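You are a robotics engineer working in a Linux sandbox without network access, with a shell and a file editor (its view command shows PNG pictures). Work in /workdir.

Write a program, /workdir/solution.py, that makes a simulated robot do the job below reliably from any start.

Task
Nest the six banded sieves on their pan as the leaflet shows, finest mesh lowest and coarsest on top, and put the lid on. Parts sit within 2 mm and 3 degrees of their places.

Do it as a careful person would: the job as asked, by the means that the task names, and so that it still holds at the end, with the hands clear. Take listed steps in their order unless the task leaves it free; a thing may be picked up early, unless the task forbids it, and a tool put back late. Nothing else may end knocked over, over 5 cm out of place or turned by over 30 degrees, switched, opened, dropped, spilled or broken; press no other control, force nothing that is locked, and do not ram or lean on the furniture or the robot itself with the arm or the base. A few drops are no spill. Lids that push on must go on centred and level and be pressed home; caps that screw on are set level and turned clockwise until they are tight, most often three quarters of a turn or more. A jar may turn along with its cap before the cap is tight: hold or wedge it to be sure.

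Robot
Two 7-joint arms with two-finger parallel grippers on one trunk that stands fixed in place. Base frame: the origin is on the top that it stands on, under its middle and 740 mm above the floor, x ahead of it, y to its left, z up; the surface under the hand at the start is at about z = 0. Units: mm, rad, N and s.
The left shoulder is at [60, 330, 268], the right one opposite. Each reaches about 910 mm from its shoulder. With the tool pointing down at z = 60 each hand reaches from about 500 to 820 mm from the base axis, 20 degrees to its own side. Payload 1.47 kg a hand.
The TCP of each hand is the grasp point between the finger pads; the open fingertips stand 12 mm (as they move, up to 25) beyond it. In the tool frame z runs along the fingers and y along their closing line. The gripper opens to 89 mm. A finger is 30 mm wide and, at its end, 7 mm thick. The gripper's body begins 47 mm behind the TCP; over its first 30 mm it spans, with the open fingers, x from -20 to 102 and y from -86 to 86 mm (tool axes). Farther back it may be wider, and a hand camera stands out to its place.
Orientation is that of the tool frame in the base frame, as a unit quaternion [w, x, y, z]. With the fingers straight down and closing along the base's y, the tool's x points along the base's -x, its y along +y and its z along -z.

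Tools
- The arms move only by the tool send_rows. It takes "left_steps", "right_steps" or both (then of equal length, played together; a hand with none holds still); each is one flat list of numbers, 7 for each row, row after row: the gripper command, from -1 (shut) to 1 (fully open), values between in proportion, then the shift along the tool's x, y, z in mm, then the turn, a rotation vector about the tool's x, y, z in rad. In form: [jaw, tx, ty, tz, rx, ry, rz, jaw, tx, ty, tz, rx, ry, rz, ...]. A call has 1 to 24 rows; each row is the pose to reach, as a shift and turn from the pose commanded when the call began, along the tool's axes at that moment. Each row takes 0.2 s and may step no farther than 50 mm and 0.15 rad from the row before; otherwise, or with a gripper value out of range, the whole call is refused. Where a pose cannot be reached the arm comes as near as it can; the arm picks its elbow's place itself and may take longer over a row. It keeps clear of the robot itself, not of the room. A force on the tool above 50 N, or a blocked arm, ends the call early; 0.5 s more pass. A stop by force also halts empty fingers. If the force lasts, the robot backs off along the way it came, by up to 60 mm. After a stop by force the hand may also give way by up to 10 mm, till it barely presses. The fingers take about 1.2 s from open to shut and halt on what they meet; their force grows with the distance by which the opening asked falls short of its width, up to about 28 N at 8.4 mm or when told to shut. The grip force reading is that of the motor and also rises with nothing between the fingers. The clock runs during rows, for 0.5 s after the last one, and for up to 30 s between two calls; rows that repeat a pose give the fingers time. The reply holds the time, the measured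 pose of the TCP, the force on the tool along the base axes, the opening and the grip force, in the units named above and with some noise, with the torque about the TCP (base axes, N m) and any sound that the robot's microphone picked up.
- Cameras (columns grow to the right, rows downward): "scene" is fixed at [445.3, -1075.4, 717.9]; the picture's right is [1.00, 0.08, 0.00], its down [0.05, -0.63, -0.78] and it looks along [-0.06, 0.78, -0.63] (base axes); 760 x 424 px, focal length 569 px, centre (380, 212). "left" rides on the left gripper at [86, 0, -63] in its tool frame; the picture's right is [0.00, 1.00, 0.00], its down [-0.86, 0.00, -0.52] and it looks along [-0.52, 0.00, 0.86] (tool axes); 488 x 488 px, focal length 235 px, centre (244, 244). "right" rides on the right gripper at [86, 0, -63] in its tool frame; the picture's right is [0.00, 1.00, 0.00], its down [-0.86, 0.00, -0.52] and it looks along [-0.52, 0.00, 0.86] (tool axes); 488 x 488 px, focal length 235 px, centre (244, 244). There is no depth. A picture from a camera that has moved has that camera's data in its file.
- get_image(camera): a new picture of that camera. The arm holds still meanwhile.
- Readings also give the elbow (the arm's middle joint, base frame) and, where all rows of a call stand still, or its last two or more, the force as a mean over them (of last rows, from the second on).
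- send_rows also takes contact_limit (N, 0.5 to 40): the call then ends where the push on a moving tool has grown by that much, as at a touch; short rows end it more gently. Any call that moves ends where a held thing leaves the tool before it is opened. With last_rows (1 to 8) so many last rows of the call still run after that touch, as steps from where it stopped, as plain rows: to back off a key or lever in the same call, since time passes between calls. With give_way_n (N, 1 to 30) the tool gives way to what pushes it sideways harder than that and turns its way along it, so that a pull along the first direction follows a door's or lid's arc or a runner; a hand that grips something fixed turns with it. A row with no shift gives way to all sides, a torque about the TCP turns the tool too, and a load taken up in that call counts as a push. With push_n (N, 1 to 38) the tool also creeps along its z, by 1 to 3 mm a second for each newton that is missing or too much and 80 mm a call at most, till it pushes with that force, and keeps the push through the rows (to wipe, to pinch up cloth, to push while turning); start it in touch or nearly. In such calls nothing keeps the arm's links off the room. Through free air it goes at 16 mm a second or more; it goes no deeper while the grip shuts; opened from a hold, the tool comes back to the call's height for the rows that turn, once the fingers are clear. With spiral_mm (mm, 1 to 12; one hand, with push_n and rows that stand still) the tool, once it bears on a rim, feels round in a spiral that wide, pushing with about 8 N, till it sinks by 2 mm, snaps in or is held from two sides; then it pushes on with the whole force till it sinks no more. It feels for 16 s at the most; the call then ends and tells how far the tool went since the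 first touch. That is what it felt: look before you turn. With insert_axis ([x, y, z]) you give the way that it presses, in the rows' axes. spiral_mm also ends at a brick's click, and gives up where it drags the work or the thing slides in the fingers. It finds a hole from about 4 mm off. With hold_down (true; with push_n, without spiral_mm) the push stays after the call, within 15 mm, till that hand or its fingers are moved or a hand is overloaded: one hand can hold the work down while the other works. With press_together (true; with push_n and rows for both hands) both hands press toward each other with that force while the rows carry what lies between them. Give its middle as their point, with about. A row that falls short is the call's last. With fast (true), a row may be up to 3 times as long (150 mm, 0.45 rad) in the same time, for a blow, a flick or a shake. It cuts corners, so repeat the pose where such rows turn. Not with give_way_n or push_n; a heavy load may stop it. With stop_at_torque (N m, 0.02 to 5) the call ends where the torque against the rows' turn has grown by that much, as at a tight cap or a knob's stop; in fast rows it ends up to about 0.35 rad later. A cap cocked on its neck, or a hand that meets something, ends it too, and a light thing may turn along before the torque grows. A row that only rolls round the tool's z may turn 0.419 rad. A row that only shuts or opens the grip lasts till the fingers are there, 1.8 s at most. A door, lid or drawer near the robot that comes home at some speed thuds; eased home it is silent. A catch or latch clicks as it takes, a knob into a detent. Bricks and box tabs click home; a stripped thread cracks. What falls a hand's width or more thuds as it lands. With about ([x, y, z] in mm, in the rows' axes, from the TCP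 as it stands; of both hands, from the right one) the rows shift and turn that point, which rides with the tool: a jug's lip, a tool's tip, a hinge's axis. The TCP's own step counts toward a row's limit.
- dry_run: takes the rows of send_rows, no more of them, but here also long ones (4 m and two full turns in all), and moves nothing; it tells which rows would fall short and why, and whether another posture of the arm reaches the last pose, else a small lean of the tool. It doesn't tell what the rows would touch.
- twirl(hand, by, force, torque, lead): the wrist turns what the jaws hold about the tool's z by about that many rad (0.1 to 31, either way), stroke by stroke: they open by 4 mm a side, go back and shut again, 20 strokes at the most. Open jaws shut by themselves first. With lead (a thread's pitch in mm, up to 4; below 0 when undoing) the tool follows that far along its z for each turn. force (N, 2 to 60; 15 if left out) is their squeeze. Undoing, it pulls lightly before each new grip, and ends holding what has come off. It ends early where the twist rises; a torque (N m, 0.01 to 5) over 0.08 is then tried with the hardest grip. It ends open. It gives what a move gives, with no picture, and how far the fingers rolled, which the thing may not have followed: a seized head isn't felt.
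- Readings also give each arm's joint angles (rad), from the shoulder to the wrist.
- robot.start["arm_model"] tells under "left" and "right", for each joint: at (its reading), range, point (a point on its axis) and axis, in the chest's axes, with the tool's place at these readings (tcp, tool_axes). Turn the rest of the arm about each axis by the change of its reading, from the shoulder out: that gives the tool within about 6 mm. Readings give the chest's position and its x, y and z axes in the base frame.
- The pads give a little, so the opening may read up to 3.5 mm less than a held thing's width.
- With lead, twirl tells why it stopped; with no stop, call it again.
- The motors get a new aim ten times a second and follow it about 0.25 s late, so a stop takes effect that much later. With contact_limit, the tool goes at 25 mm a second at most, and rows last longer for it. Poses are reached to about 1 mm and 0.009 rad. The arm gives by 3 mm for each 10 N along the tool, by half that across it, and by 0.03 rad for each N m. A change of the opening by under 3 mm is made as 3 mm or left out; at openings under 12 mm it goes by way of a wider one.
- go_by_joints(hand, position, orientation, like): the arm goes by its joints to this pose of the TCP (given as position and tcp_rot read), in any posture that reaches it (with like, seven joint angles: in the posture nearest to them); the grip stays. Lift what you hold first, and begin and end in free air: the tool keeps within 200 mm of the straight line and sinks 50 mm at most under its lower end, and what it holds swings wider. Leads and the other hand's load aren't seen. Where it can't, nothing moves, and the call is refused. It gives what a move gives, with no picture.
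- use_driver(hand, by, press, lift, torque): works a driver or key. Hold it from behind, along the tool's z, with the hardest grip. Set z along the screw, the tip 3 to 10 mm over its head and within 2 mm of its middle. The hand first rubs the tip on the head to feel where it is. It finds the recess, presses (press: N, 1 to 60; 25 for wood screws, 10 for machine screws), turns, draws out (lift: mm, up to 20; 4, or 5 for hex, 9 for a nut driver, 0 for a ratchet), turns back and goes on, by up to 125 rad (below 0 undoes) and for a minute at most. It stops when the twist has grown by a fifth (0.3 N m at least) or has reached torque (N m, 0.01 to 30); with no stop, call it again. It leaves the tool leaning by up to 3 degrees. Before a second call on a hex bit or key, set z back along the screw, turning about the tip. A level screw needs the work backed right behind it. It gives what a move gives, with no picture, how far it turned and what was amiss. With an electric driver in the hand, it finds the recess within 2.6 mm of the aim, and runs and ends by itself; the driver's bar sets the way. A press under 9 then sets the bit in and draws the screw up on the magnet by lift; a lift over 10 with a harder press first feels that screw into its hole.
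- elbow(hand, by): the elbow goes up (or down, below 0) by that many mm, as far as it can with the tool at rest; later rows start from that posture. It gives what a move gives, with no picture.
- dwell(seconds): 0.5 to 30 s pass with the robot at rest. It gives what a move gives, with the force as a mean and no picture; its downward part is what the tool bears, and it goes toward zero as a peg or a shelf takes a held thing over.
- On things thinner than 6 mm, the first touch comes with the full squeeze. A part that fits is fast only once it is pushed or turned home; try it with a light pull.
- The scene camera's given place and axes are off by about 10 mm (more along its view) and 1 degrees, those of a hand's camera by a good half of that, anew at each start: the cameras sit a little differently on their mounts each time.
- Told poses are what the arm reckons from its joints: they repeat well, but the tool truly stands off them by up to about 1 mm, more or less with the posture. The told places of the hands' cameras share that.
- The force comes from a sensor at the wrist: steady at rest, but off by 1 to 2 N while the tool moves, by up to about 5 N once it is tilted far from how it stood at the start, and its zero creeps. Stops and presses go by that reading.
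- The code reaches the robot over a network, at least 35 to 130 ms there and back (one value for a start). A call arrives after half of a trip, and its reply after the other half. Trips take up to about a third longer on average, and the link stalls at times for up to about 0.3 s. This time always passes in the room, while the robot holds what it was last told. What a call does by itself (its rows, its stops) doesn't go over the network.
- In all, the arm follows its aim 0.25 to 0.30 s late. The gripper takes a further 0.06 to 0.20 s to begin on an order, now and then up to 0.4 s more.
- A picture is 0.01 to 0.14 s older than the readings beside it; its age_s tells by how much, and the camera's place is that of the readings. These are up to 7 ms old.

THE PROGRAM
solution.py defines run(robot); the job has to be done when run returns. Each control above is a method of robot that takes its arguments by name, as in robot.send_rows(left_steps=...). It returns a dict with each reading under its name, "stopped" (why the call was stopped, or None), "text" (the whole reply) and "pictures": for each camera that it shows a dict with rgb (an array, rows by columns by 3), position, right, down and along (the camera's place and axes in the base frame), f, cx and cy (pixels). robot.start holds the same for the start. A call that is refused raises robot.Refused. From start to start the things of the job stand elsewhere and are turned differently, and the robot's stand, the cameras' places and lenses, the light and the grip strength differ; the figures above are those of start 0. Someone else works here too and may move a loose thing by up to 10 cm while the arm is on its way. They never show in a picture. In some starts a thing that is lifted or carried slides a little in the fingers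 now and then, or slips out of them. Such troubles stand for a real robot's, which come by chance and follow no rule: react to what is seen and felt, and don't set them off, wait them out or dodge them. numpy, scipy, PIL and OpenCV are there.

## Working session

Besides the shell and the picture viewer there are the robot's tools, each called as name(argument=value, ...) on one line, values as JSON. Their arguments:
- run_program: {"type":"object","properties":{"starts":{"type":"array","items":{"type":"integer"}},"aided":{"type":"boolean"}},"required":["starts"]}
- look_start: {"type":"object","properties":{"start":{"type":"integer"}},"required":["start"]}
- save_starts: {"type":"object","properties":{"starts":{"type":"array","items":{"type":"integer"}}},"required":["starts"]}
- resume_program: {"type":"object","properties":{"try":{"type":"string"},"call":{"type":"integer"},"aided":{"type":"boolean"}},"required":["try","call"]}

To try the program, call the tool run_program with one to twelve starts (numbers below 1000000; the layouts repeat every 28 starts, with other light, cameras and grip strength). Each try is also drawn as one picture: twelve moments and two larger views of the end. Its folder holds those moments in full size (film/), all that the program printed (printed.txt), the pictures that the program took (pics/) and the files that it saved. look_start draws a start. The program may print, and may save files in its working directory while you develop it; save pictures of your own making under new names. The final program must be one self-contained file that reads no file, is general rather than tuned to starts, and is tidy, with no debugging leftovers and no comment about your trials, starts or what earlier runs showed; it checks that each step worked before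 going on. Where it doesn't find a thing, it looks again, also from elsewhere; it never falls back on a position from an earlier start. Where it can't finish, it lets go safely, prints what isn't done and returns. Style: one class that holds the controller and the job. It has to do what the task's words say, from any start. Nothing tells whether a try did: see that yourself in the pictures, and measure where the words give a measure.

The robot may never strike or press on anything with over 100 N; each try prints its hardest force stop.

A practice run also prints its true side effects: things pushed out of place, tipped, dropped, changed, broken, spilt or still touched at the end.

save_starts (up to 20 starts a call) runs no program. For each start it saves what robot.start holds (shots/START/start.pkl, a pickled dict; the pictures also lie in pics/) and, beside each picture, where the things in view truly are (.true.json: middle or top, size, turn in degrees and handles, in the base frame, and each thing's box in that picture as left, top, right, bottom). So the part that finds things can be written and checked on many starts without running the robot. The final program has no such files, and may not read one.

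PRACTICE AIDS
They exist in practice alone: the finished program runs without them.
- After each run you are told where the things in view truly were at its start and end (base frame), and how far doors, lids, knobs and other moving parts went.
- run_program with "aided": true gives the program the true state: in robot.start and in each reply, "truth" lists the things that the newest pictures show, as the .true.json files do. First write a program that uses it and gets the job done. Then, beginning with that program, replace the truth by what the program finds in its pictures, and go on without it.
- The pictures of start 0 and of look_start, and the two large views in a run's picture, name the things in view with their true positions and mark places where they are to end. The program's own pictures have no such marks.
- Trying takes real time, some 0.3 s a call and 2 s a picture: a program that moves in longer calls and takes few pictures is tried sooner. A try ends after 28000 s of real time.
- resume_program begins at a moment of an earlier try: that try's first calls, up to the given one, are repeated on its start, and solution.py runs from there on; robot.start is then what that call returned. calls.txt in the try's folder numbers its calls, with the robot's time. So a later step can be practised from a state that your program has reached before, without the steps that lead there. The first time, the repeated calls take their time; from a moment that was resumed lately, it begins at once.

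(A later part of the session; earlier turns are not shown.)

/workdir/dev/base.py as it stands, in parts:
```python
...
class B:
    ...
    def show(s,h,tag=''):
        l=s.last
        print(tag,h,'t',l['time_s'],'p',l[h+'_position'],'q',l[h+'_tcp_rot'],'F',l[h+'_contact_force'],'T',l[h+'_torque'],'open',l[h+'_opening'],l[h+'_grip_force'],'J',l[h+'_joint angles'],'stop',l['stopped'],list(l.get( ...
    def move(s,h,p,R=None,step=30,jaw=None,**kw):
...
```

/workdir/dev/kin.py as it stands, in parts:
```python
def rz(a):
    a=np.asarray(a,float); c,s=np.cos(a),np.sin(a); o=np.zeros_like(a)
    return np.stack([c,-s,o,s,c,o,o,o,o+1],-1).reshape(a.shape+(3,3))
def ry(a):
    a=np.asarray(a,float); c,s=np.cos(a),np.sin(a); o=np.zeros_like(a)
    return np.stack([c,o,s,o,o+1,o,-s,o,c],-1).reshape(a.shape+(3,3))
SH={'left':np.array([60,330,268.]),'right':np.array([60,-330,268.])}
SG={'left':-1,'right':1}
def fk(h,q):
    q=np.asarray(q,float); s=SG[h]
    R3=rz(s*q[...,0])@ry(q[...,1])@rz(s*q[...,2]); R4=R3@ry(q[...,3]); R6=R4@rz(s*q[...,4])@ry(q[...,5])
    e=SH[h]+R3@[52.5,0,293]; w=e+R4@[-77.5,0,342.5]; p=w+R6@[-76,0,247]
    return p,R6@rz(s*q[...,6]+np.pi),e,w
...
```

```bash
cd /workdir; cat runs/005_start0/printed.txt | sed 's/stopped in row \([0-9]*\) (right hand): the force on the tool changed by as much.*/touch \1/; s/ J \[[^]]*\]//' | cut -c1-220 | grep -v '^\(left\|right\|chest\)' | awk '/OFFSET/{n=0} {n++} !(/^move/ && /stop None/ && (n==2||n==6))' | head -150; grep -A1 '^want' runs/005_start0/printed.txt
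```

```text
want [300, 450, 400] [-0.46 -0.66  0.    2.12  0.    1.69 -0.46] real 2.2
goj left t 2.3 p [383.8, 347.3, 405.2] q [-0.021, 0.905, -0.426, 0.008] F [-4.5, -2.0, 2.9] T [0.14, -0.09, 0.08] open 87.8 0.0 stop stopped (left hand): the force on the tool passed its limit at 74 N (the readings are f
time_s: 2.3
stops so far: 1, the hardest at 74 N
stopped (left hand): the force on the tool passed its limit at 74 N (the readings are from after the stop); the commanded pose is now the measured one
want [496, -88, 140] [0.51 0.2  0.   2.06 0.   0.88 0.51] real 2.9
goj right t 5.4 p [495.9, -87.9, 140.1] q [0.003, 1.0, 0.001, 0.002] F [0.1, -0.1, -0.1] T [0.01, 0.02, 0.0] open 88.9 0.0 stop None []
move right t 6.5 p [496.0, -87.3, 70.7] q [-0.001, 1.0, 0.0, -0.003] F [0.5, 0.0, 0.1] T [0.01, 0.06, 0.0] open 31.0 0.0 stop None []
move right t 8.5 p [495.8, -88.7, 38.0] q [-0.001, 1.0, 0.001, 0.002] F [0.2, -0.2, 0.2] T [0.03, 0.03, 0.0] open 31.0 0.1 stop None []
grip right t 10.3 p [495.8, -88.8, 38.0] q [0.0, 1.0, 0.0, 0.002] F [0.1, -0.1, 0.2] T [0.0, -0.04, 0.01] open 5.0 26.6 stop None []
move right t 12.2 p [496.0, -87.6, 100.3] q [-0.003, 1.0, 0.0, -0.002] F [0.2, -0.2, -1.4] T [0.08, 0.03, 0.0] open 5.0 26.5 stop None []
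pic right [('red-ba', [495.0, -138.0, 81.0], 1), ('small ', [301.0, -194.0, 15.0], 0)]
want [301, -143, 100] [ 0.66 -0.34  0.    2.79  0.    0.69  0.66] real 3.8
goj right t 14.6 p [301.6, -142.7, 100.1] q [0.0, 1.0, 0.0, -0.002] F [0.4, -0.4, -1.0] T [0.13, 0.04, 0.0] open 5.0 26.3 stop None []
pic right [('red-ba', [300.0, -193.0, 81.0], 0), ('small ', [301.0, -194.0, 15.0], 0)]
OFFSET 0 0
move right t 16.6 p [301.4, -143.0, 76.8] q [0.002, 1.0, 0.0, -0.002] F [0.5, 0.0, -1.1] T [0.07, 0.06, 0.0] open 5.0 26.9 stop None []
move right t 19.2 p [301.6, -142.7, 60.9] q [0.002, 1.0, 0.0, -0.001] F [-0.6, -0.1, 0.2] T [0.06, -0.06, 0.0] open 5.0 26.7 stop touch 10
pic right [('red-ba', [300.0, -193.0, 42.0], 0), ('small ', [300.0, -194.0, 15.0], 0)]
OFFSET 1 0
move right t 21.7 p [301.0, -143.1, 75.6] q [0.002, 1.0, 0.0, 0.002] F [0.3, -0.1, -1.1] T [0.07, 0.04, 0.0] open 5.0 26.9 stop None []
move right t 24.2 p [301.8, -142.4, 61.1] q [0.001, 1.0, 0.0, -0.002] F [0.3, -0.3, 0.2] T [0.07, 0.02, 0.0] open 5.0 27.0 stop touch 10
pic right [('red-ba', [300.0, -193.0, 42.0], 0), ('small ', [300.0, -194.0, 15.0], 0)]
OFFSET 2 0
move right t 27.6 p [302.2, -144.1, 75.8] q [-0.001, 1.0, -0.001, 0.002] F [0.5, -0.3, -1.1] T [0.1, 0.07, 0.0] open 5.0 26.7 stop None []
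move right t 30.1 p [302.4, -142.4, 60.8] q [-0.001, 1.0, 0.0, 0.003] F [0.4, -0.1, -0.1] T [0.06, 0.06, 0.0] open 5.0 26.7 stop touch 10
pic right [('red-ba', [301.0, -193.0, 42.0], 1), ('small ', [301.0, -193.0, 15.0], 0)]
OFFSET 3 0
move right t 32.8 p [303.3, -142.7, 75.6] q [-0.004, 1.0, 0.0, 0.0] F [0.3, -0.3, -1.2] T [0.09, 0.05, 0.0] open 5.0 27.1 stop None []
move right t 35.4 p [304.2, -142.0, 60.6] q [-0.001, 1.0, 0.0, 0.001] F [0.2, -0.1, 0.3] T [0.03, 0.05, 0.0] open 5.0 26.7 stop touch 10
pic right [('red-ba', [303.0, -192.0, 42.0], 1), ('small ', [302.0, -192.0, 15.0], 0)]
OFFSET 4 0
move right t 37.9 p [305.2, -140.9, 75.3] q [0.001, 1.0, 0.0, 0.001] F [0.6, -0.3, -1.3] T [0.09, 0.09, 0.0] open 5.0 26.8 stop None []
move right t 40.6 p [306.4, -140.7, 60.5] q [0.001, 1.0, 0.0, 0.001] F [-0.3, -0.4, 1.3] T [-0.07, 0.19, -0.01] open 5.0 26.4 stop touch 10
pic right [('red-ba', [305.0, -191.0, 42.0], 1), ('small ', [304.0, -191.0, 15.0], 0)]
OFFSET -1 0
move right t 43.1 p [303.2, -140.0, 75.9] q [-0.001, 1.0, 0.0, 0.001] F [0.4, -0.1, -1.3] T [0.08, 0.07, 0.0] open 5.0 26.1 stop None []
move right t 45.6 p [303.0, -139.9, 61.2] q [0.0, 1.0, 0.0, 0.0] F [0.7, -0.1, 0.0] T [0.0, 0.11, 0.01] open 5.0 26.7 stop touch 10
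pic right [('red-ba', [302.0, -190.0, 42.0], 0), ('small ', [303.0, -191.0, 15.0], 0)]
OFFSET -2 0
move right t 48.1 p [300.4, -140.3, 76.3] q [-0.003, 1.0, 0.0, 0.001] F [0.4, -0.5, -1.2] T [0.13, 0.06, 0.0] open 5.0 26.2 stop None []
move right t 50.9 p [300.9, -139.5, 60.9] q [0.002, 1.0, 0.0, 0.0] F [0.2, -0.2, 0.6] T [0.0, 0.15, 0.01] open 5.0 27.0 stop touch 11
pic right [('red-ba', [300.0, -190.0, 42.0], 0), ('small ', [301.0, -190.0, 15.0], 0)]
OFFSET -3 0
move right t 53.4 p [298.0, -139.6, 75.8] q [0.002, 1.0, 0.001, -0.004] F [0.5, -0.1, -1.3] T [0.07, 0.07, 0.0] open 5.0 26.6 stop None []
move right t 56.0 p [298.6, -139.0, 61.0] q [0.001, 1.0, 0.0, 0.0] F [0.4, -0.4, 0.3] T [0.01, 0.17, 0.01] open 5.0 26.5 stop touch 10
pic right [('red-ba', [297.0, -189.0, 42.0], 0), ('small ', [299.0, -189.0, 15.0], 0)]
OFFSET 0 1
move right t 58.6 p [299.1, -136.6, 75.6] q [-0.001, 1.0, 0.0, 0.002] F [0.5, -0.1, -1.3] T [0.07, 0.07, 0.0] open 5.0 26.4 stop None []
move right t 61.0 p [299.3, -137.5, 60.7] q [-0.001, 1.0, 0.0, -0.002] F [0.0, -0.2, 0.3] T [0.01, 0.05, -0.02] open 5.0 26.4 stop touch 10
pic right [('red-ba', [298.0, -188.0, 42.0], 0), ('small ', [298.0, -189.0, 15.0], 0)]
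OFFSET 0 2
move right t 63.6 p [298.1, -135.8, 76.1] q [0.001, 1.0, 0.0, -0.002] F [0.3, 0.1, -1.3] T [0.05, 0.04, -0.01] open 5.0 27.0 stop None []
move right t 66.3 p [298.4, -135.6, 60.7] q [0.001, 1.0, 0.0, 0.002] F [0.6, 0.0, 0.1] T [0.0, 0.15, 0.0] open 5.0 27.2 stop touch 11
pic right [('red-ba', [297.0, -186.0, 42.0], 0), ('small ', [298.0, -187.0, 15.0], 0)]
OFFSET 0 3
move right t 68.8 p [297.8, -132.6, 76.2] q [0.001, 1.0, 0.0, 0.003] F [0.6, 0.3, -1.2] T [0.03, 0.1, 0.0] open 5.0 26.1 stop None []
move right t 70.7 p [298.1, -132.9, 67.5] q [0.002, 1.0, 0.0, 0.004] F [0.5, -0.1, 0.3] T [0.04, 0.12, 0.01] open 5.0 27.1 stop touch 7
pic right [('red-ba', [297.0, -183.0, 49.0], 0), ('small ', [298.0, -187.0, 15.0], 0)]
OFFSET 0 -1
move right t 73.0 p [297.8, -136.6, 76.4] q [0.001, 1.0, 0.0, 0.001] F [0.4, 0.1, -1.0] T [0.05, 0.06, -0.01] open 5.0 26.7 stop None []
move right t 75.9 p [298.7, -136.8, 59.7] q [0.001, 1.0, 0.0, -0.002] F [0.6, 0.1, 0.2] T [0.01, 0.03, 0.0] open 5.0 27.5 stop touch 11
pic right [('red-ba', [297.0, -187.0, 41.0], 0), ('small ', [298.0, -187.0, 15.0], 0)]
OFFSET 0 -2
move right t 78.5 p [298.1, -138.7, 75.6] q [0.001, 1.0, 0.0, 0.003] F [1.0, 0.1, -1.1] T [0.02, 0.14, -0.01] open 5.0 26.7 stop None []
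move right t 81.2 p [298.3, -137.3, 59.5] q [0.001, 1.0, 0.0, -0.002] F [0.2, 0.3, -0.7] T [0.03, 0.03, 0.01] open 5.0 26.6 stop touch 10
pic right [('red-ba', [297.0, -187.0, 41.0], 0), ('small ', [297.0, -187.0, 15.0], 0)]
OFFSET 0 -3
move right t 83.8 p [297.6, -138.7, 76.5] q [-0.001, 1.0, 0.0, -0.001] F [0.8, 0.7, -1.0] T [-0.04, 0.11, -0.01] open 5.0 26.8 stop None []
move right t 86.7 p [297.1, -138.6, 59.8] q [0.006, 1.0, 0.0, 0.002] F [0.5, 0.0, 0.2] T [-0.08, 0.12, 0.02] open 5.0 26.9 stop touch 11
pic right [('red-ba', [296.0, -189.0, 42.0], 1), ('small ', [296.0, -188.0, 15.0], 0)]
OFFSET 0 0
move right t 89.2 p [296.3, -136.9, 76.2] q [-0.001, 1.0, 0.0, 0.001] F [0.2, 0.0, -1.2] T [0.06, 0.03, -0.01] open 5.0 26.1 stop None []
move right t 92.0 p [296.2, -136.9, 60.5] q [0.0, 1.0, 0.0, 0.0] F [-0.2, 0.0, 0.4] T [-0.01, 0.07, 0.0] open 5.0 26.9 stop touch 11
pic right [('red-ba', [295.0, -187.0, 42.0], 0), ('small ', [296.0, -188.0, 15.0], 0)]
grip right t 93.4 p [296.2, -136.9, 60.5] q [0.0, 1.0, 0.0, 0.0] F [0.2, 0.0, 0.1] T [0.0, 0.04, -0.01] open 22.0 0.2 stop None []
move right t 94.5 p [295.2, -137.4, 130.6] q [-0.001, 1.0, 0.0, 0.001] F [0.6, 0.4, 0.2] T [-0.05, 0.09, 0.0] open 22.0 0.1 stop None []
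pic right [('red-ba', [295.0, -187.0, 42.0], 1), ('small ', [296.0, -188.0, 15.0], 0)]
want [678, -406, 100] [-0.12  0.64  0.    1.51  0.    0.99 -0.12] real 2.1
goj right t 96.8 p [678.1, -406.6, 99.7] q [-0.003, 1.0, -0.002, 0.001] F [0.3, 0.1, -0.1] T [-0.02, 0.06, 0.0] open 22.0 0.1 stop None []
pic right [('red-ba', [295.0, -187.0, 42.0], 1), ('small ', [296.0, -188.0, 15.0], 0)]
move right t 97.8 p [678.1, -405.5, 60.0] q [0.001, 1.0, 0.003, -0.002] F [-0.1, 0.1, 0.1] T [-0.02, -0.02, -0.01] open 49.0 0.1 stop None []
pic right [('red-ba', [295.0, -187.0, 42.0], 1), ('small ', [296.0, -188.0, 15.0], 0)]
move right t 100.6 p [677.7, -405.4, 34.4] q [0.0, 1.0, 0.001, -0.001] F [0.5, 0.3, 0.6] T [-0.01, 0.03, -0.01] open 49.0 0.1 stop touch 11
move right t 101.4 p [677.3, -405.7, 40.2] q [0.001, 1.0, 0.001, -0.001] F [0.1, 0.4, -0.6] T [-0.05, 0.01, -0.01] open 49.0 0.1 stop None []
pic right [('red-ba', [295.0, -187.0, 42.0], 1), ('small ', [296.0, -188.0, 15.0], 0)]
grip right t 103.2 p [677.6, -405.8, 40.7] q [0.001, 1.0, -0.001, -0.001] F [0.0, 0.0, 0.0] T [0.03, 0.04, 0.0] open 22.0 27.9 stop None []
move right t 104.5 p [677.2, -406.2, 119.9] q [0.001, 1.0, -0.001, 0.002] F [0.3, 0.0, -1.1] T [0.01, 0.06, -0.01] open 22.0 27.7 stop None []
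pic right [('red-ba', [295.0, -187.0, 42.0], 1)]
want [301, -194, 140] [ 0.51 -0.57  0.    2.82  0.    0.89  0.51] real 4.4
goj right t 107.6 p [301.4, -194.1, 140.8] q [0.0, 1.0, -0.001, 0.0] F [0.5, 0.0, -1.1] T [0.01, 0.08, -0.01] open 22.0 28.1 stop None []
pic right [('red-ba', [295.0, -187.0, 42.0], 1), ('small ', [296.0, -188.0, 15.0], 0)]
move right t 108.6 p [301.1, -193.5, 109.1] q [0.0, 1.0, -0.001, 0.0] F [0.3, 0.1, -1.1] T [-0.01, 0.06, 0.0] open 22.0 27.9 stop None []
move right t 110.5 p [301.4, -193.7, 100.9] q [0.001, 1.0, -0.001, 0.0] F [0.4, -0.2, 0.0] T [-0.02, 0.03, 0.01] open 22.0 27.8 stop touch 7
pic right [('red-ba', [295.0, -187.0, 42.0], 1), ('small ', [296.0, -188.0, 15.0], 0)]
grip right t 112.1 p [301.4, -193.7, 100.9] q [0.001, 1.0, -0.001, 0.0] F [0.0, 0.0, 0.0] T [0.01, 0.01, -0.01] open 52.9 0.1 stop None []
move right t 113.3 p [299.9, -195.1, 180.1] q [0.0, 1.0, 0.004, 0.002] F [0.2, 0.2, -0.3] T [-0.02, 0.02, -0.01] open 52.9 0.1 stop None []
pic right [('red-ba', [295.0, -187.0, 42.0], 1), ('small ', [296.0, -188.0, 15.0], 0)]
[{'name': 'red-banded sieve', 'centre': [295.0, -187.0, 42.0], 'size': [105.0, 105.0, 38.0], 'yaw': -87.0, 'tilt': 1, 'foot_top_z': [22.0, 61.0]}, {'name': 'blue-banded sieve', 'centre': [112.0, 80.0, 19.0], 'size': [105
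want [300, 450, 400] [-0.46 -0.66  0.    2.12  0.    1.69 -0.46] real 2.2
goj left t 2.3 p [383.8, 347.3, 405.2] q [-0.021, 0.905, -0.426, 0.008] F [-4.5, -2.0, 2.9] T [0.14, -0.09, 0.08] open 87.8 0.0 J [-0.086, -0.508, 0.038, 2.012, -0.012, 1.602, -0.932] stop stopped (left hand): the force on the tool passed its limit at 74 N (the readings are from after the stop); the commanded pose is now the measured one []
--
want [496, -88, 140] [0.51 0.2  0.   2.06 0.   0.88 0.51] real 2.9
goj right t 5.4 p [495.9, -87.9, 140.1] q [0.003, 1.0, 0.001, 0.002] F [0.1, -0.1, -0.1] T [0.01, 0.02, 0.0] open 88.9 0.0 J [0.473, 0.199, 0.038, 2.061, -0.016, 0.881, 0.518] stop None []
--
want [301, -143, 100] [ 0.66 -0.34  0.    2.79  0.    0.69  0.66] real 3.8
goj right t 14.6 p [301.6, -142.7, 100.1] q [0.0, 1.0, 0.0, -0.002] F [0.4, -0.4, -1.0] T [0.13, 0.04, 0.0] open 5.0 26.3 J [0.635, -0.339, 0.024, 2.789, 0.017, 0.693, 0.646] stop None []
--
want [678, -406, 100] [-0.12  0.64  0.    1.51  0.    0.99 -0.12] real 2.1
goj right t 96.8 p [678.1, -406.6, 99.7] q [-0.003, 1.0, -0.002, 0.001] F [0.3, 0.1, -0.1] T [-0.02, 0.06, 0.0] open 22.0 0.1 J [-0.117, 0.646, -0.01, 1.51, 0.014, 0.986, -0.131] stop None []
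--
want [301, -194, 140] [ 0.51 -0.57  0.    2.82  0.    0.89  0.51] real 4.4
goj right t 107.6 p [301.4, -194.1, 140.8] q [0.0, 1.0, -0.001, 0.0] F [0.5, 0.0, -1.1] T [0.01, 0.08, -0.01] open 22.0 28.1 J [0.501, -0.567, 0.012, 2.82, 0.009, 0.89, 0.508] stop None []
```

```bash
cd /workdir; cat > dev/util.py <<'EOF'
import numpy as np, cv2, pickle, json, glob
np.set_printoptions(precision=2, suppress=True, linewidth=160)
DEV=[0,1,2,3,4,5,6,7,9,10,11,12,13]
def start(i): return pickle.load(open(f'/workdir/shots/{i}/start.pkl','rb'))
def things(i):
    th={}
    for c in ['scene','left','right']:
        for t in json.load(open(f'/workdir/shots/{i}/pics/000_{c}.true.json'))['things']: th[t['name']]=t
    return th
def loadpic(f):
    p=json.load(open(f[:-4]+'.json')); p={k:(np.array(v) if isinstance(v,list) else v) for k,v in p.items()}
    p['rgb']=cv2.imread(f)[...,::-1].copy(); return p
def proj(p,X):
    d=np.asarray(X,float)-p['position']; z=d@p['along']
    return np.stack([p['cx']+p['f']*(d@p['right'])/z,p['cy']+p['f']*(d@p['down'])/z],-1)
def ray(p,u,v):
    d=p['along']+p['right']*(u-p['cx'])/p['f']+p['down']*(v-p['cy'])/p['f']; return d/np.linalg.norm(d)
def grid(ims,n):
    ims=list(ims)
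    while len(ims)%n: ims.append(ims[0]*0)
    return np.vstack([np.hstack(ims[i:i+n]) for i in range(0,len(ims),n)])
EOF
python3 - <<'EOF'
exec(open('dev/util.py').read())
ims=[]
for i in DEV[:12]:
    p=start(i)['pictures']['scene']
    xs=np.arange(1100,-500,-4.); ys=np.arange(900,-1100,-4.)
    X,Y=np.meshgrid(xs,ys,indexing='ij')
    uv=proj(p,np.stack([X,Y,0*X],-1)).astype(np.float32)
    im=cv2.remap(p['rgb'][...,::-1],uv[...,0]-.5,uv[...,1]-.5,cv2.INTER_LINEAR)
    px=lambda x,y:(int((900-y)/4),int((1100-x)/4))
    for x in range(-400,1100,200):
        for y in range(-1000,900,200): cv2.circle(im,px(x,y),1,(0,255,255),-1)
    cv2.circle(im,px(0,0),3,(0,0,255),-1)
    for y in (330,-330): cv2.circle(im,px(60,y),15,(0,0,255),1)
    t=things(i)['sieve stack leaflet']; a=np.radians(t['yaw']); e=np.array([np.cos(a),np.sin(a)]); n=np.array([-e[1],e[0]])
    cv2.polylines(im,[np.array([px(*(np.array(t['centre'][:2])+s*210*e+k*96*n)) for s,k in [(1,1),(1,-1),(-1,-1),(-1,1)]])],True,(255,0,255))
    cv2.putText(im,str(i),(5,20),0,.7,(0,255,0),2)
    ims.append(im)
cv2.imwrite('m1.png',grid(ims,4))
EOF
```

```text
(no output)
```

View /workdir/m1.png

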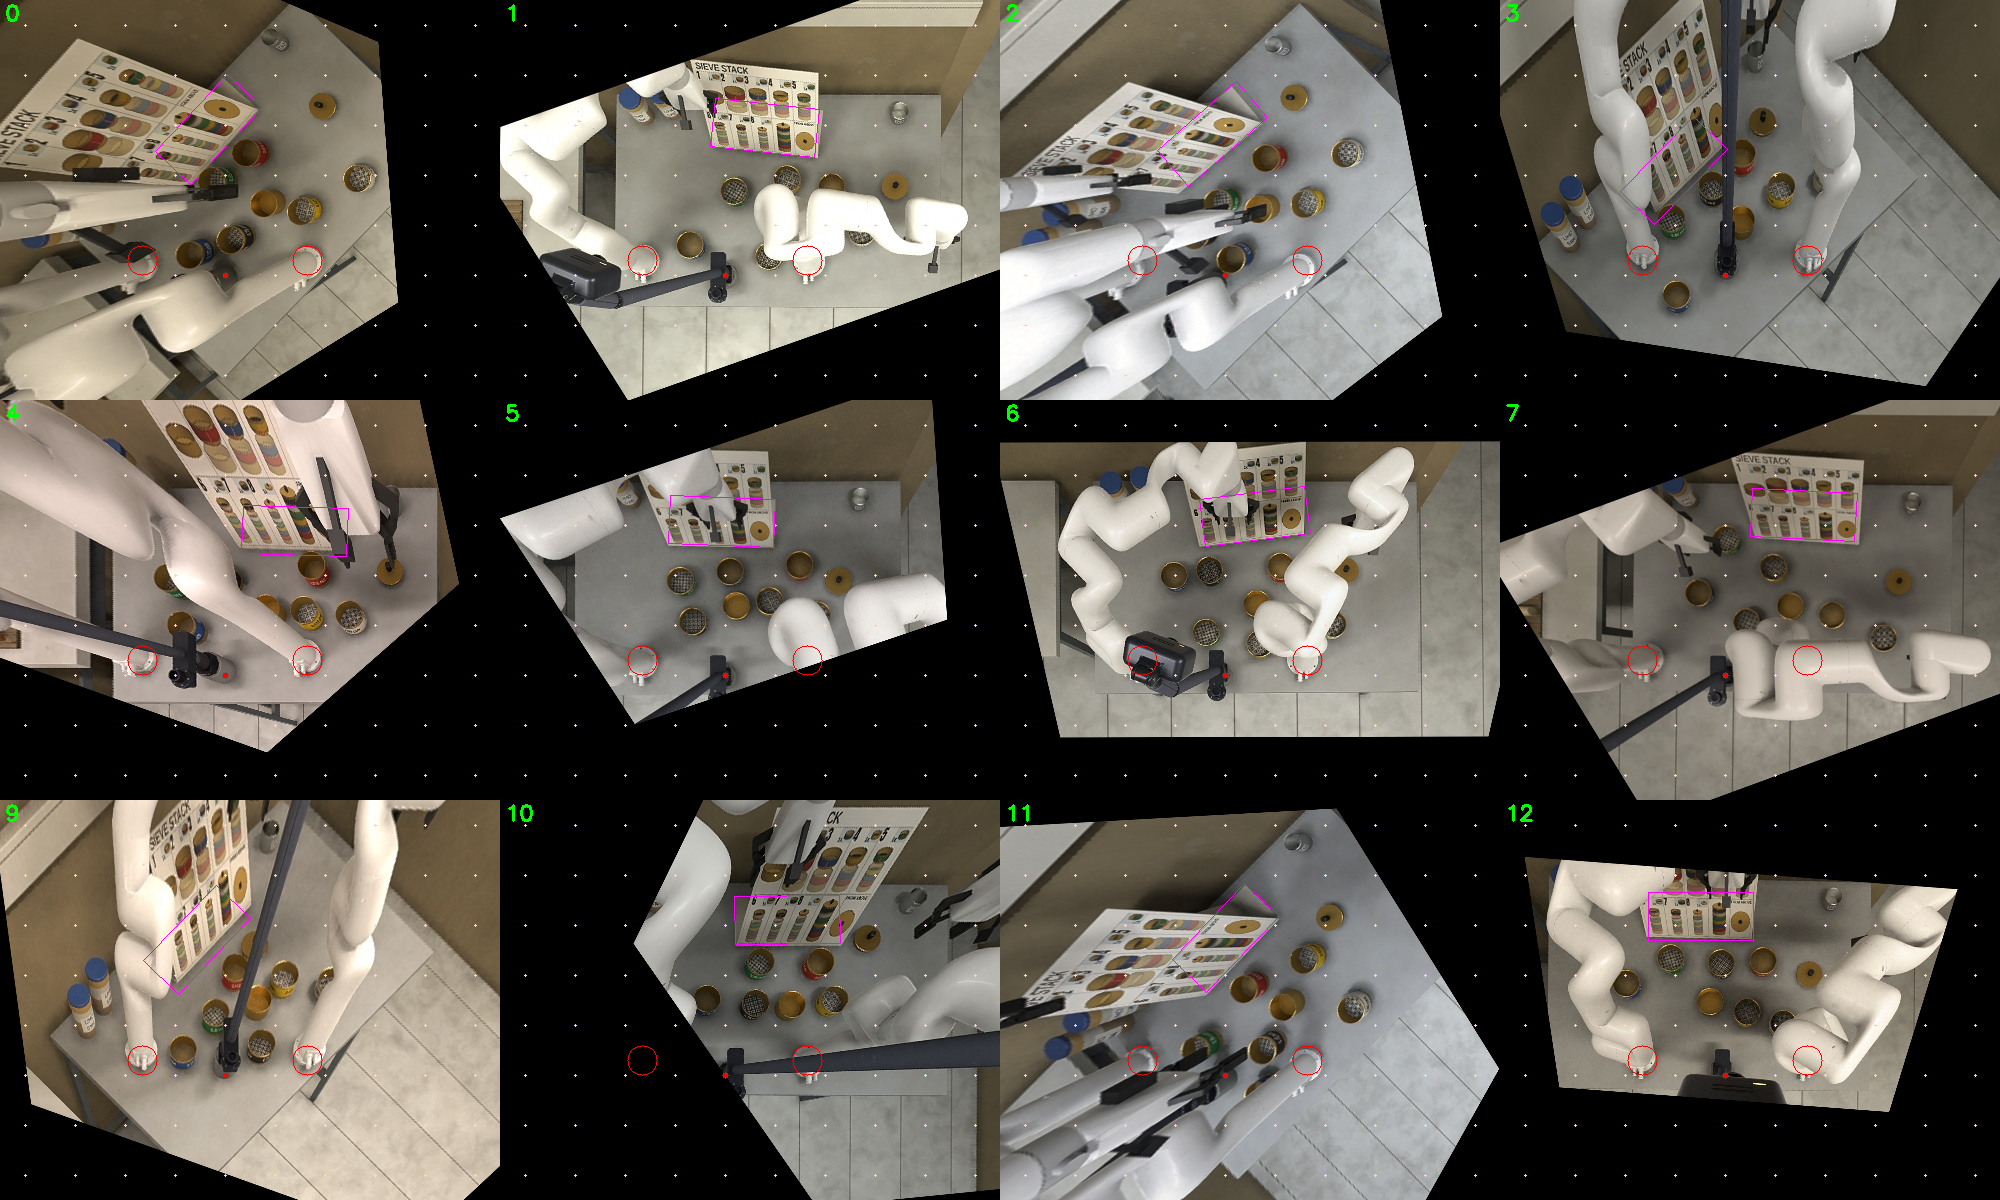

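```bash
cd /workdir; python3 - <<'EOF'
exec(open('dev/util.py').read())
ims=[]
for i in [1,4,6,10,9,11]:
    p=start(i)['pictures']['scene']
    im=cv2.resize(p['rgb'][...,::-1],None,fx=1.3,fy=1.3,interpolation=cv2.INTER_CUBIC)
    im=(255*(im/255.)**0.75).astype(np.uint8)
    for z in range(0,1300,100):
        u=proj(p,[0,0,z])*1.3
        if np.abs(u).max()<3000: cv2.circle(im,tuple(int(a) for a in u),2,(0,0,255),-1); cv2.putText(im,str(z//100),tuple(int(a) for a in u),0,.4,(0,255,255),1)
    for x in (-100,100):
        for z in (0,100):
            u=proj(p,[x,0,z])*1.3; cv2.circle(im,tuple(int(a) for a in u),2,(0,255,0),-1)
    ims.append(im)
cv2.imwrite('m1.png',grid(ims,2))
EOF
```

```text
(no output)
```

View /workdir/m1.png

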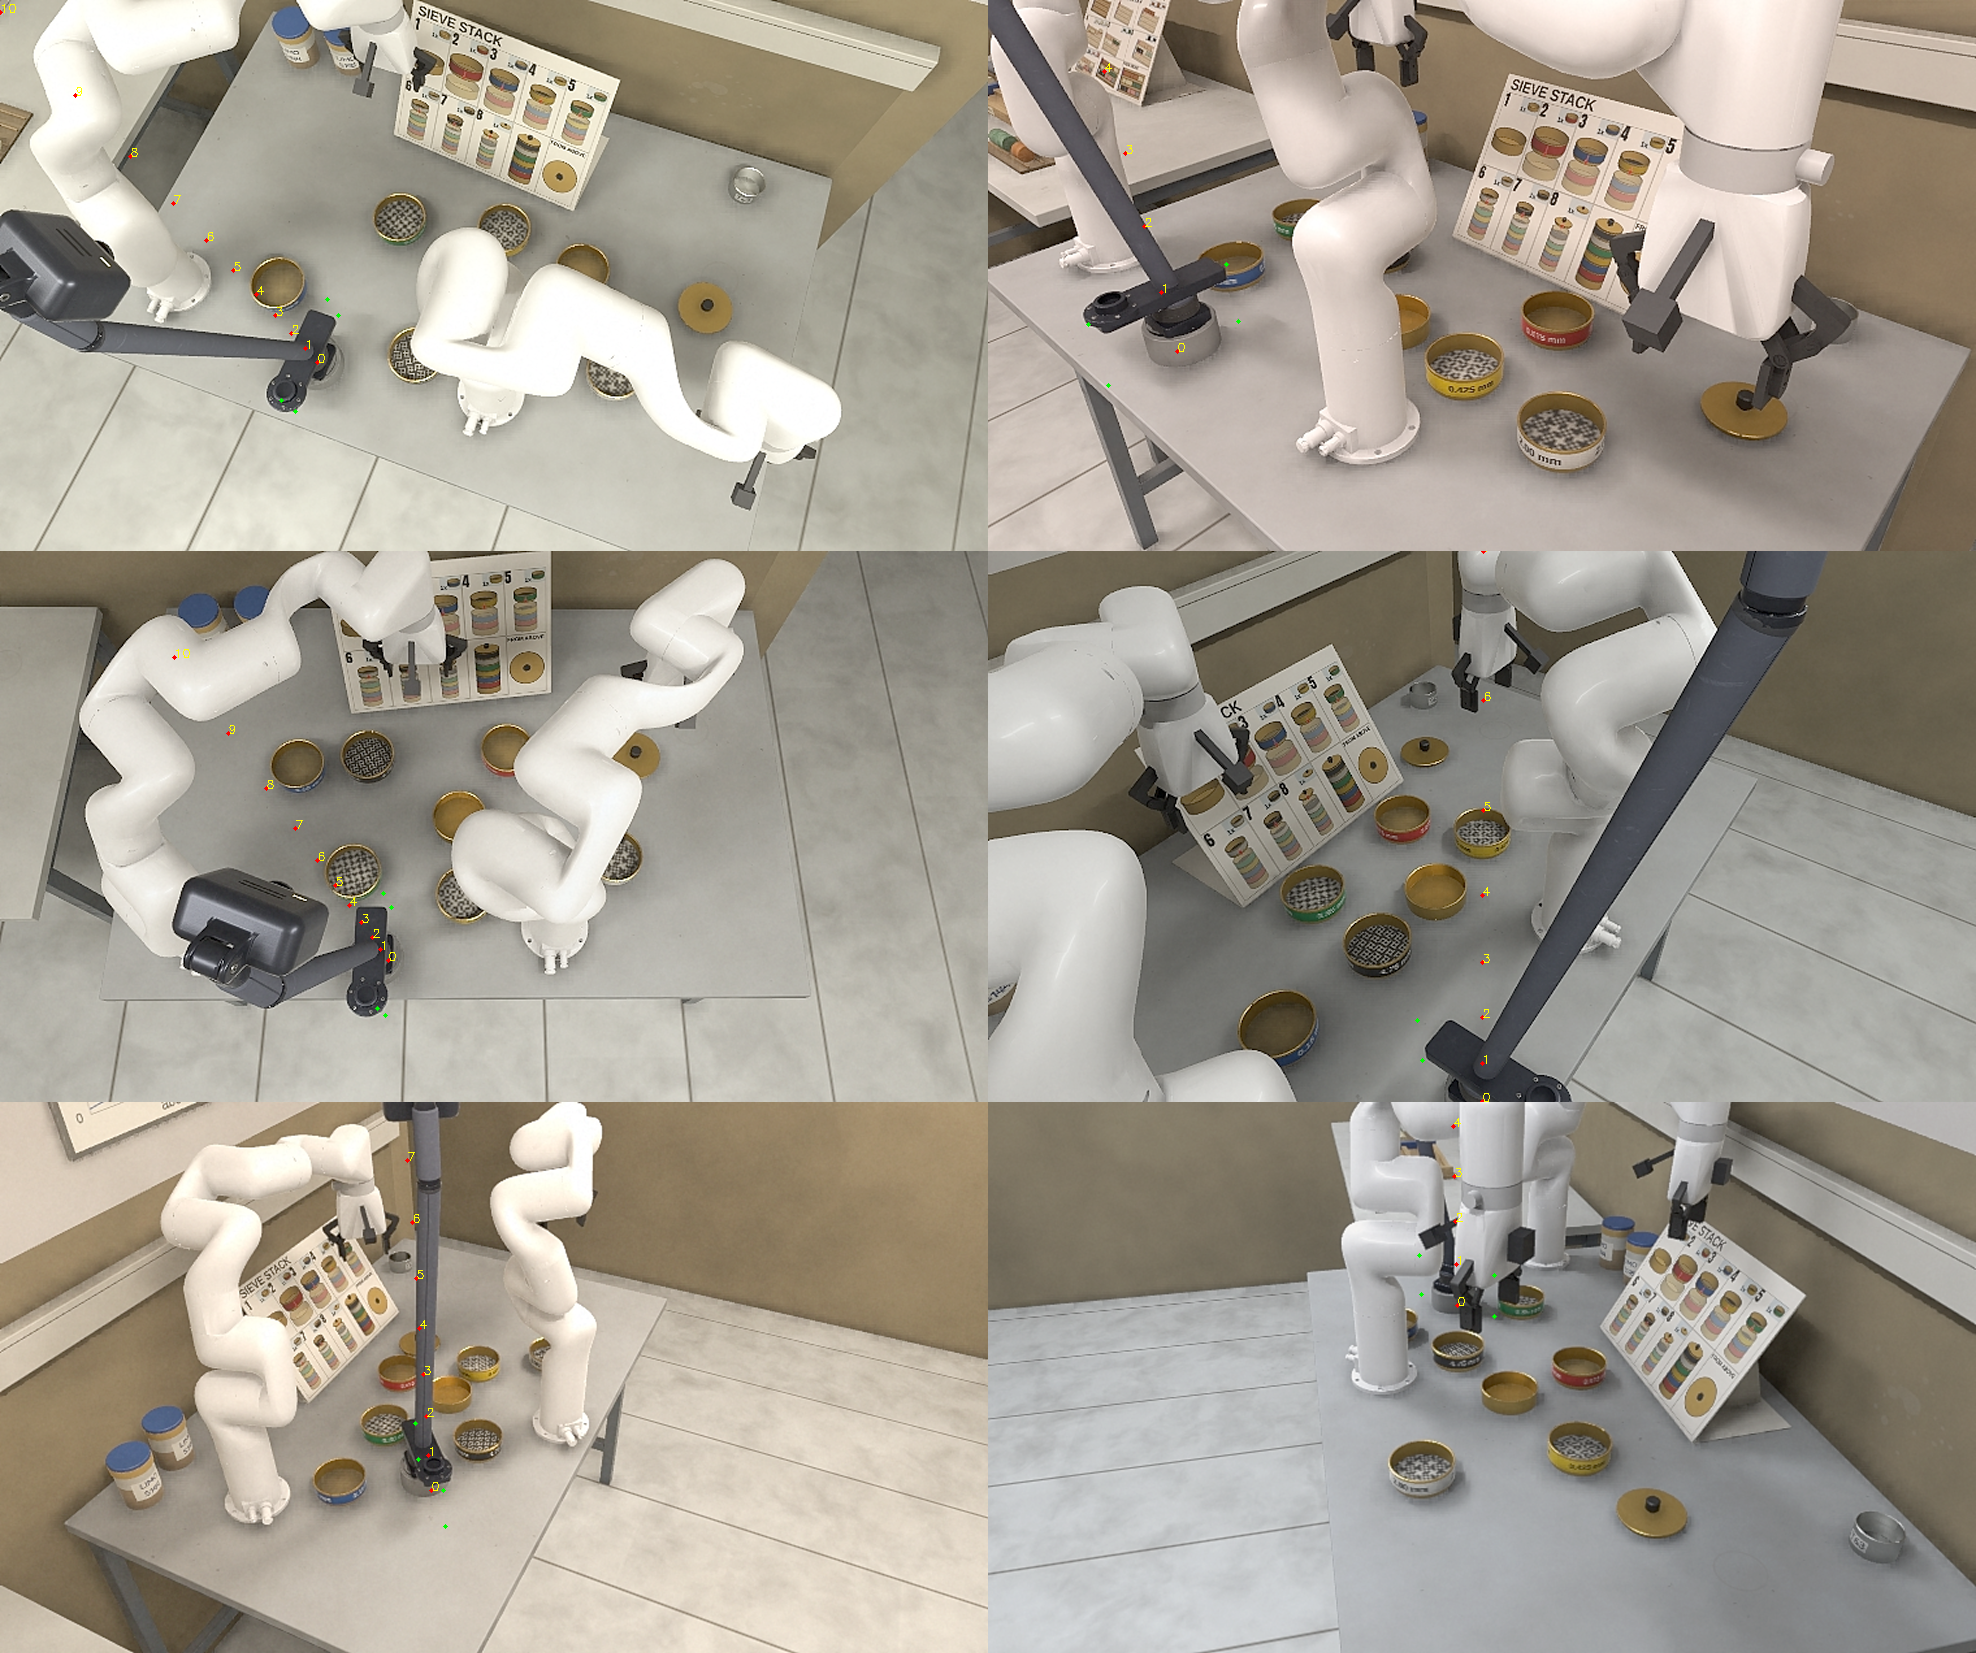

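```bash
cd /workdir; python3 - <<'EOF'
exec(open('dev/util.py').read())
def tri(obs,rel=None):
    A=np.zeros((3,3));b=np.zeros(3)
    L=[]
    for i,u,v in obs:
        s=start(i);p=s['pictures']['scene']; d=ray(p,u,v); o=p['position']-(np.array(s[rel+'_position']) if rel else 0)
        M=np.eye(3)-np.outer(d,d);A+=M;b+=M@o;L.append((M,o))
    x=np.linalg.solve(A,b); return x,[round(np.linalg.norm(M@(x-o)),1) for M,o in L]
k=1.3
print('knee',tri([(1,92/k,337/k),(6,275/k,439/k),(10,784/k,64/k),(9,428/k,85/k)]))
print('foot',tri([(1,303/k,350/k),(6,373/k,402/k),(10,498/k,520/k),(4,172/k,278/k)]))
print('front',tri([(1,323/k,313/k),(6,371/k,358/k),(10,447/k,485/k),(4,228/k,262/k)]))
print('back',tri([(1,286/k,392/k),(6,366/k,445/k),(4,120/k,301/k),(9,435/k,362/k)]))
print('head',tri([(1,70/k,265/k),(6,250/k,365/k)]))
ims=[]
for i,h in [(0,'right'),(11,'right'),(11,'left'),(4,'right'),(2,'right'),(10,'right'),(10,'left'),(9,'left')]:
    s=start(i);p=s['pictures']['scene'];t=np.array(s[h+'_position'])
    c=proj(p,t+[0,0,110]); r=np.linalg.norm(proj(p,t+[0,0,110]+p['right']*200)-c); sc=240/r
    M=np.array([[sc,0,240-sc*(c[0]-.5)],[0,sc,240-sc*(c[1]-.5)]])
    im=cv2.warpAffine(p['rgb'][...,::-1],M,(480,480),flags=cv2.INTER_CUBIC)
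    px=lambda X:tuple(int(a) for a in (proj(p,t+X)-c)*sc+240)
    for x in range(-100,101,50):
        for z in range(0,251,50): cv2.circle(im,px([x,0,z]),2,(0,0,255),-1)
    for y in (-100,-50,50,100):
        for z in range(0,251,50): cv2.circle(im,px([0,y,z]),2,(0,255,0),-1)
    ims.append(im)
cv2.imwrite('m1.png',grid(ims,4))
EOF
```

```text
knee (array([-159.39,    4.15,  712.81]), [np.float64(4.6), np.float64(4.2), np.float64(10.4), np.float64(13.4)])
foot (array([ -5.08,   6.56, 112.63]), [np.float64(7.3), np.float64(5.7), np.float64(7.9), np.float64(11.4)])
front (array([ 74.2 ,   6.35, 104.49]), [np.float64(10.1), np.float64(14.5), np.float64(6.5), np.float64(13.3)])
back (array([-76.36,   2.02, 128.8 ]), [np.float64(14.7), np.float64(15.3), np.float64(10.7), np.float64(14.3)])
head (array([-111.69,    3.6 ,  791.67]), [np.float64(1.5), np.float64(1.5)])
```

View /workdir/m1.png

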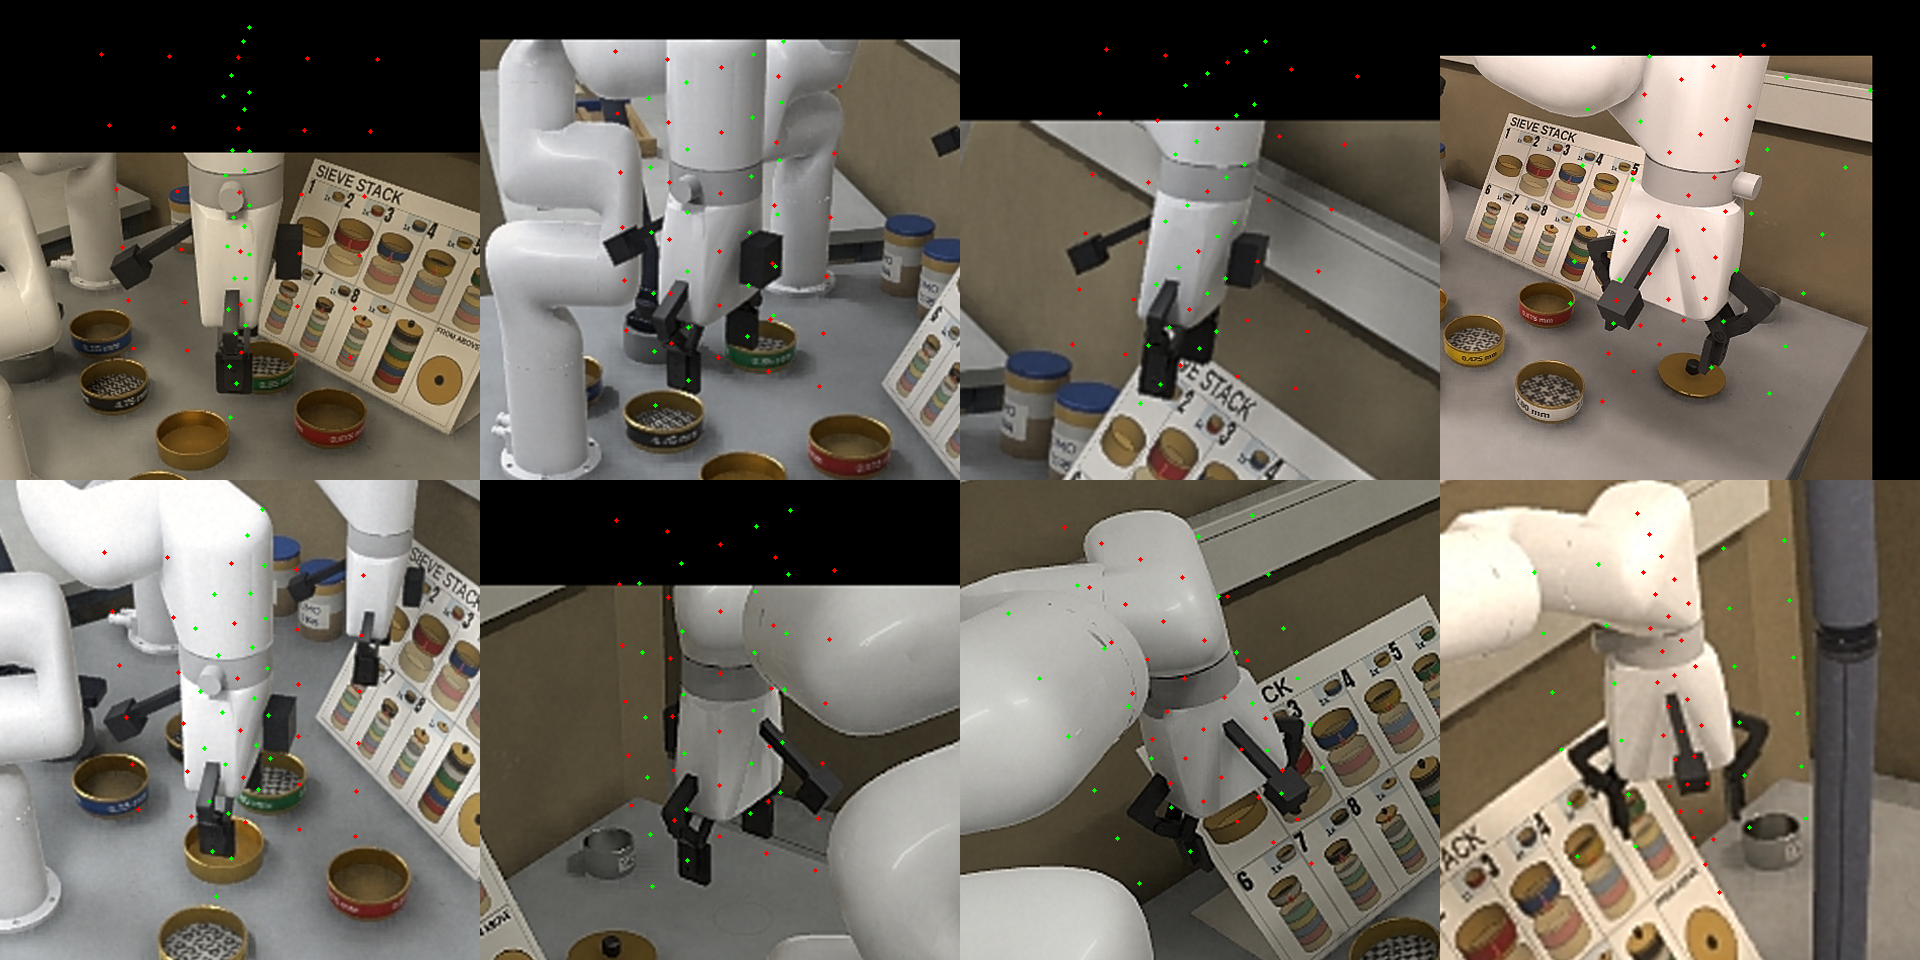

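```bash
cd /workdir; cat > dev/ov.py <<'EOF'
exec(open('dev/util.py').read()); exec(open('dev/base.py').read()); exec(open('dev/kin.py').read())
# frame index: 0 base,1 after q2,2 after q3 (origin shoulder),3 after q4 (origin elbow),4 after q5 (origin wrist),5 after q6 (origin wrist),6 tool
S=[(0,0,0,-240,66),(0,0,0,-160,56),(0,0,0,-80,56),(0,0,0,0,60),
 (1,0,65,0,58),(1,0,60,70,55),(1,0,10,130,60),
 (2,10,0,200,56),(2,52,0,293,58),
 (3,0,65,0,55),(3,-40,55,55,52),(3,-77,10,110,56),(3,-77,0,180,48),
 (4,0,40,-110,45),(4,0,65,-55,38),(4,0,55,0,48),
 (5,0,0,0,50),(5,-76,0,0,50),(5,-76,0,55,45),
 (6,0,0,-145,52),(6,0,18,-110,40),(6,0,-18,-110,40),(6,0,22,-70,32),(6,0,-22,-70,32),(6,-45,0,-102,32),(6,90,0,-68,22),(6,58,0,-92,15)]
def spheres(h,q):
    s=SG[h]; R0=np.eye(3); R2=rz(s*q[0])@ry(q[1]); R3=R2@rz(s*q[2]); R4=R3@ry(q[3]); R5=R4@rz(s*q[4]); R6=R5@ry(q[5])
    p,R,e,w=fk(h,q)
    F=[(SH[h],R0),(SH[h],R2),(SH[h],R3),(e,R4),(w,R5),(w,R6),(p,R)]
    return [(F[k][0]+F[k][1]@np.array([x,y*(SIDE[k] ),z]),r) for k,x,y,z,r in S]
SIDE=[1,1,1,-1,1,1,1]
ims=[]
for i in [1,6,9,3,11,12]:
    s=start(i);p=s['pictures']['scene']
    im=cv2.resize(p['rgb'][...,::-1],None,fx=1.3,fy=1.3,interpolation=cv2.INTER_CUBIC)
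    for h in SH:
        for (c,r),sp in zip(spheres(h,s[h+'_joint angles']),S):
            z=(c-p['position'])@p['along']
            if z>50: cv2.circle(im,tuple(int(a) for a in proj(p,c)*1.3),int(1.3*r*p['f']/z),[(0,0,0),(0,0,255),(0,160,0),(255,0,0),(255,0,255),(0,160,255),(255,255,0)][sp[0]],1)
    ims.append(im)
cv2.imwrite('m1.png',grid(ims,2))
EOF
python3 dev/ov.py
```

```text
(no output)
```

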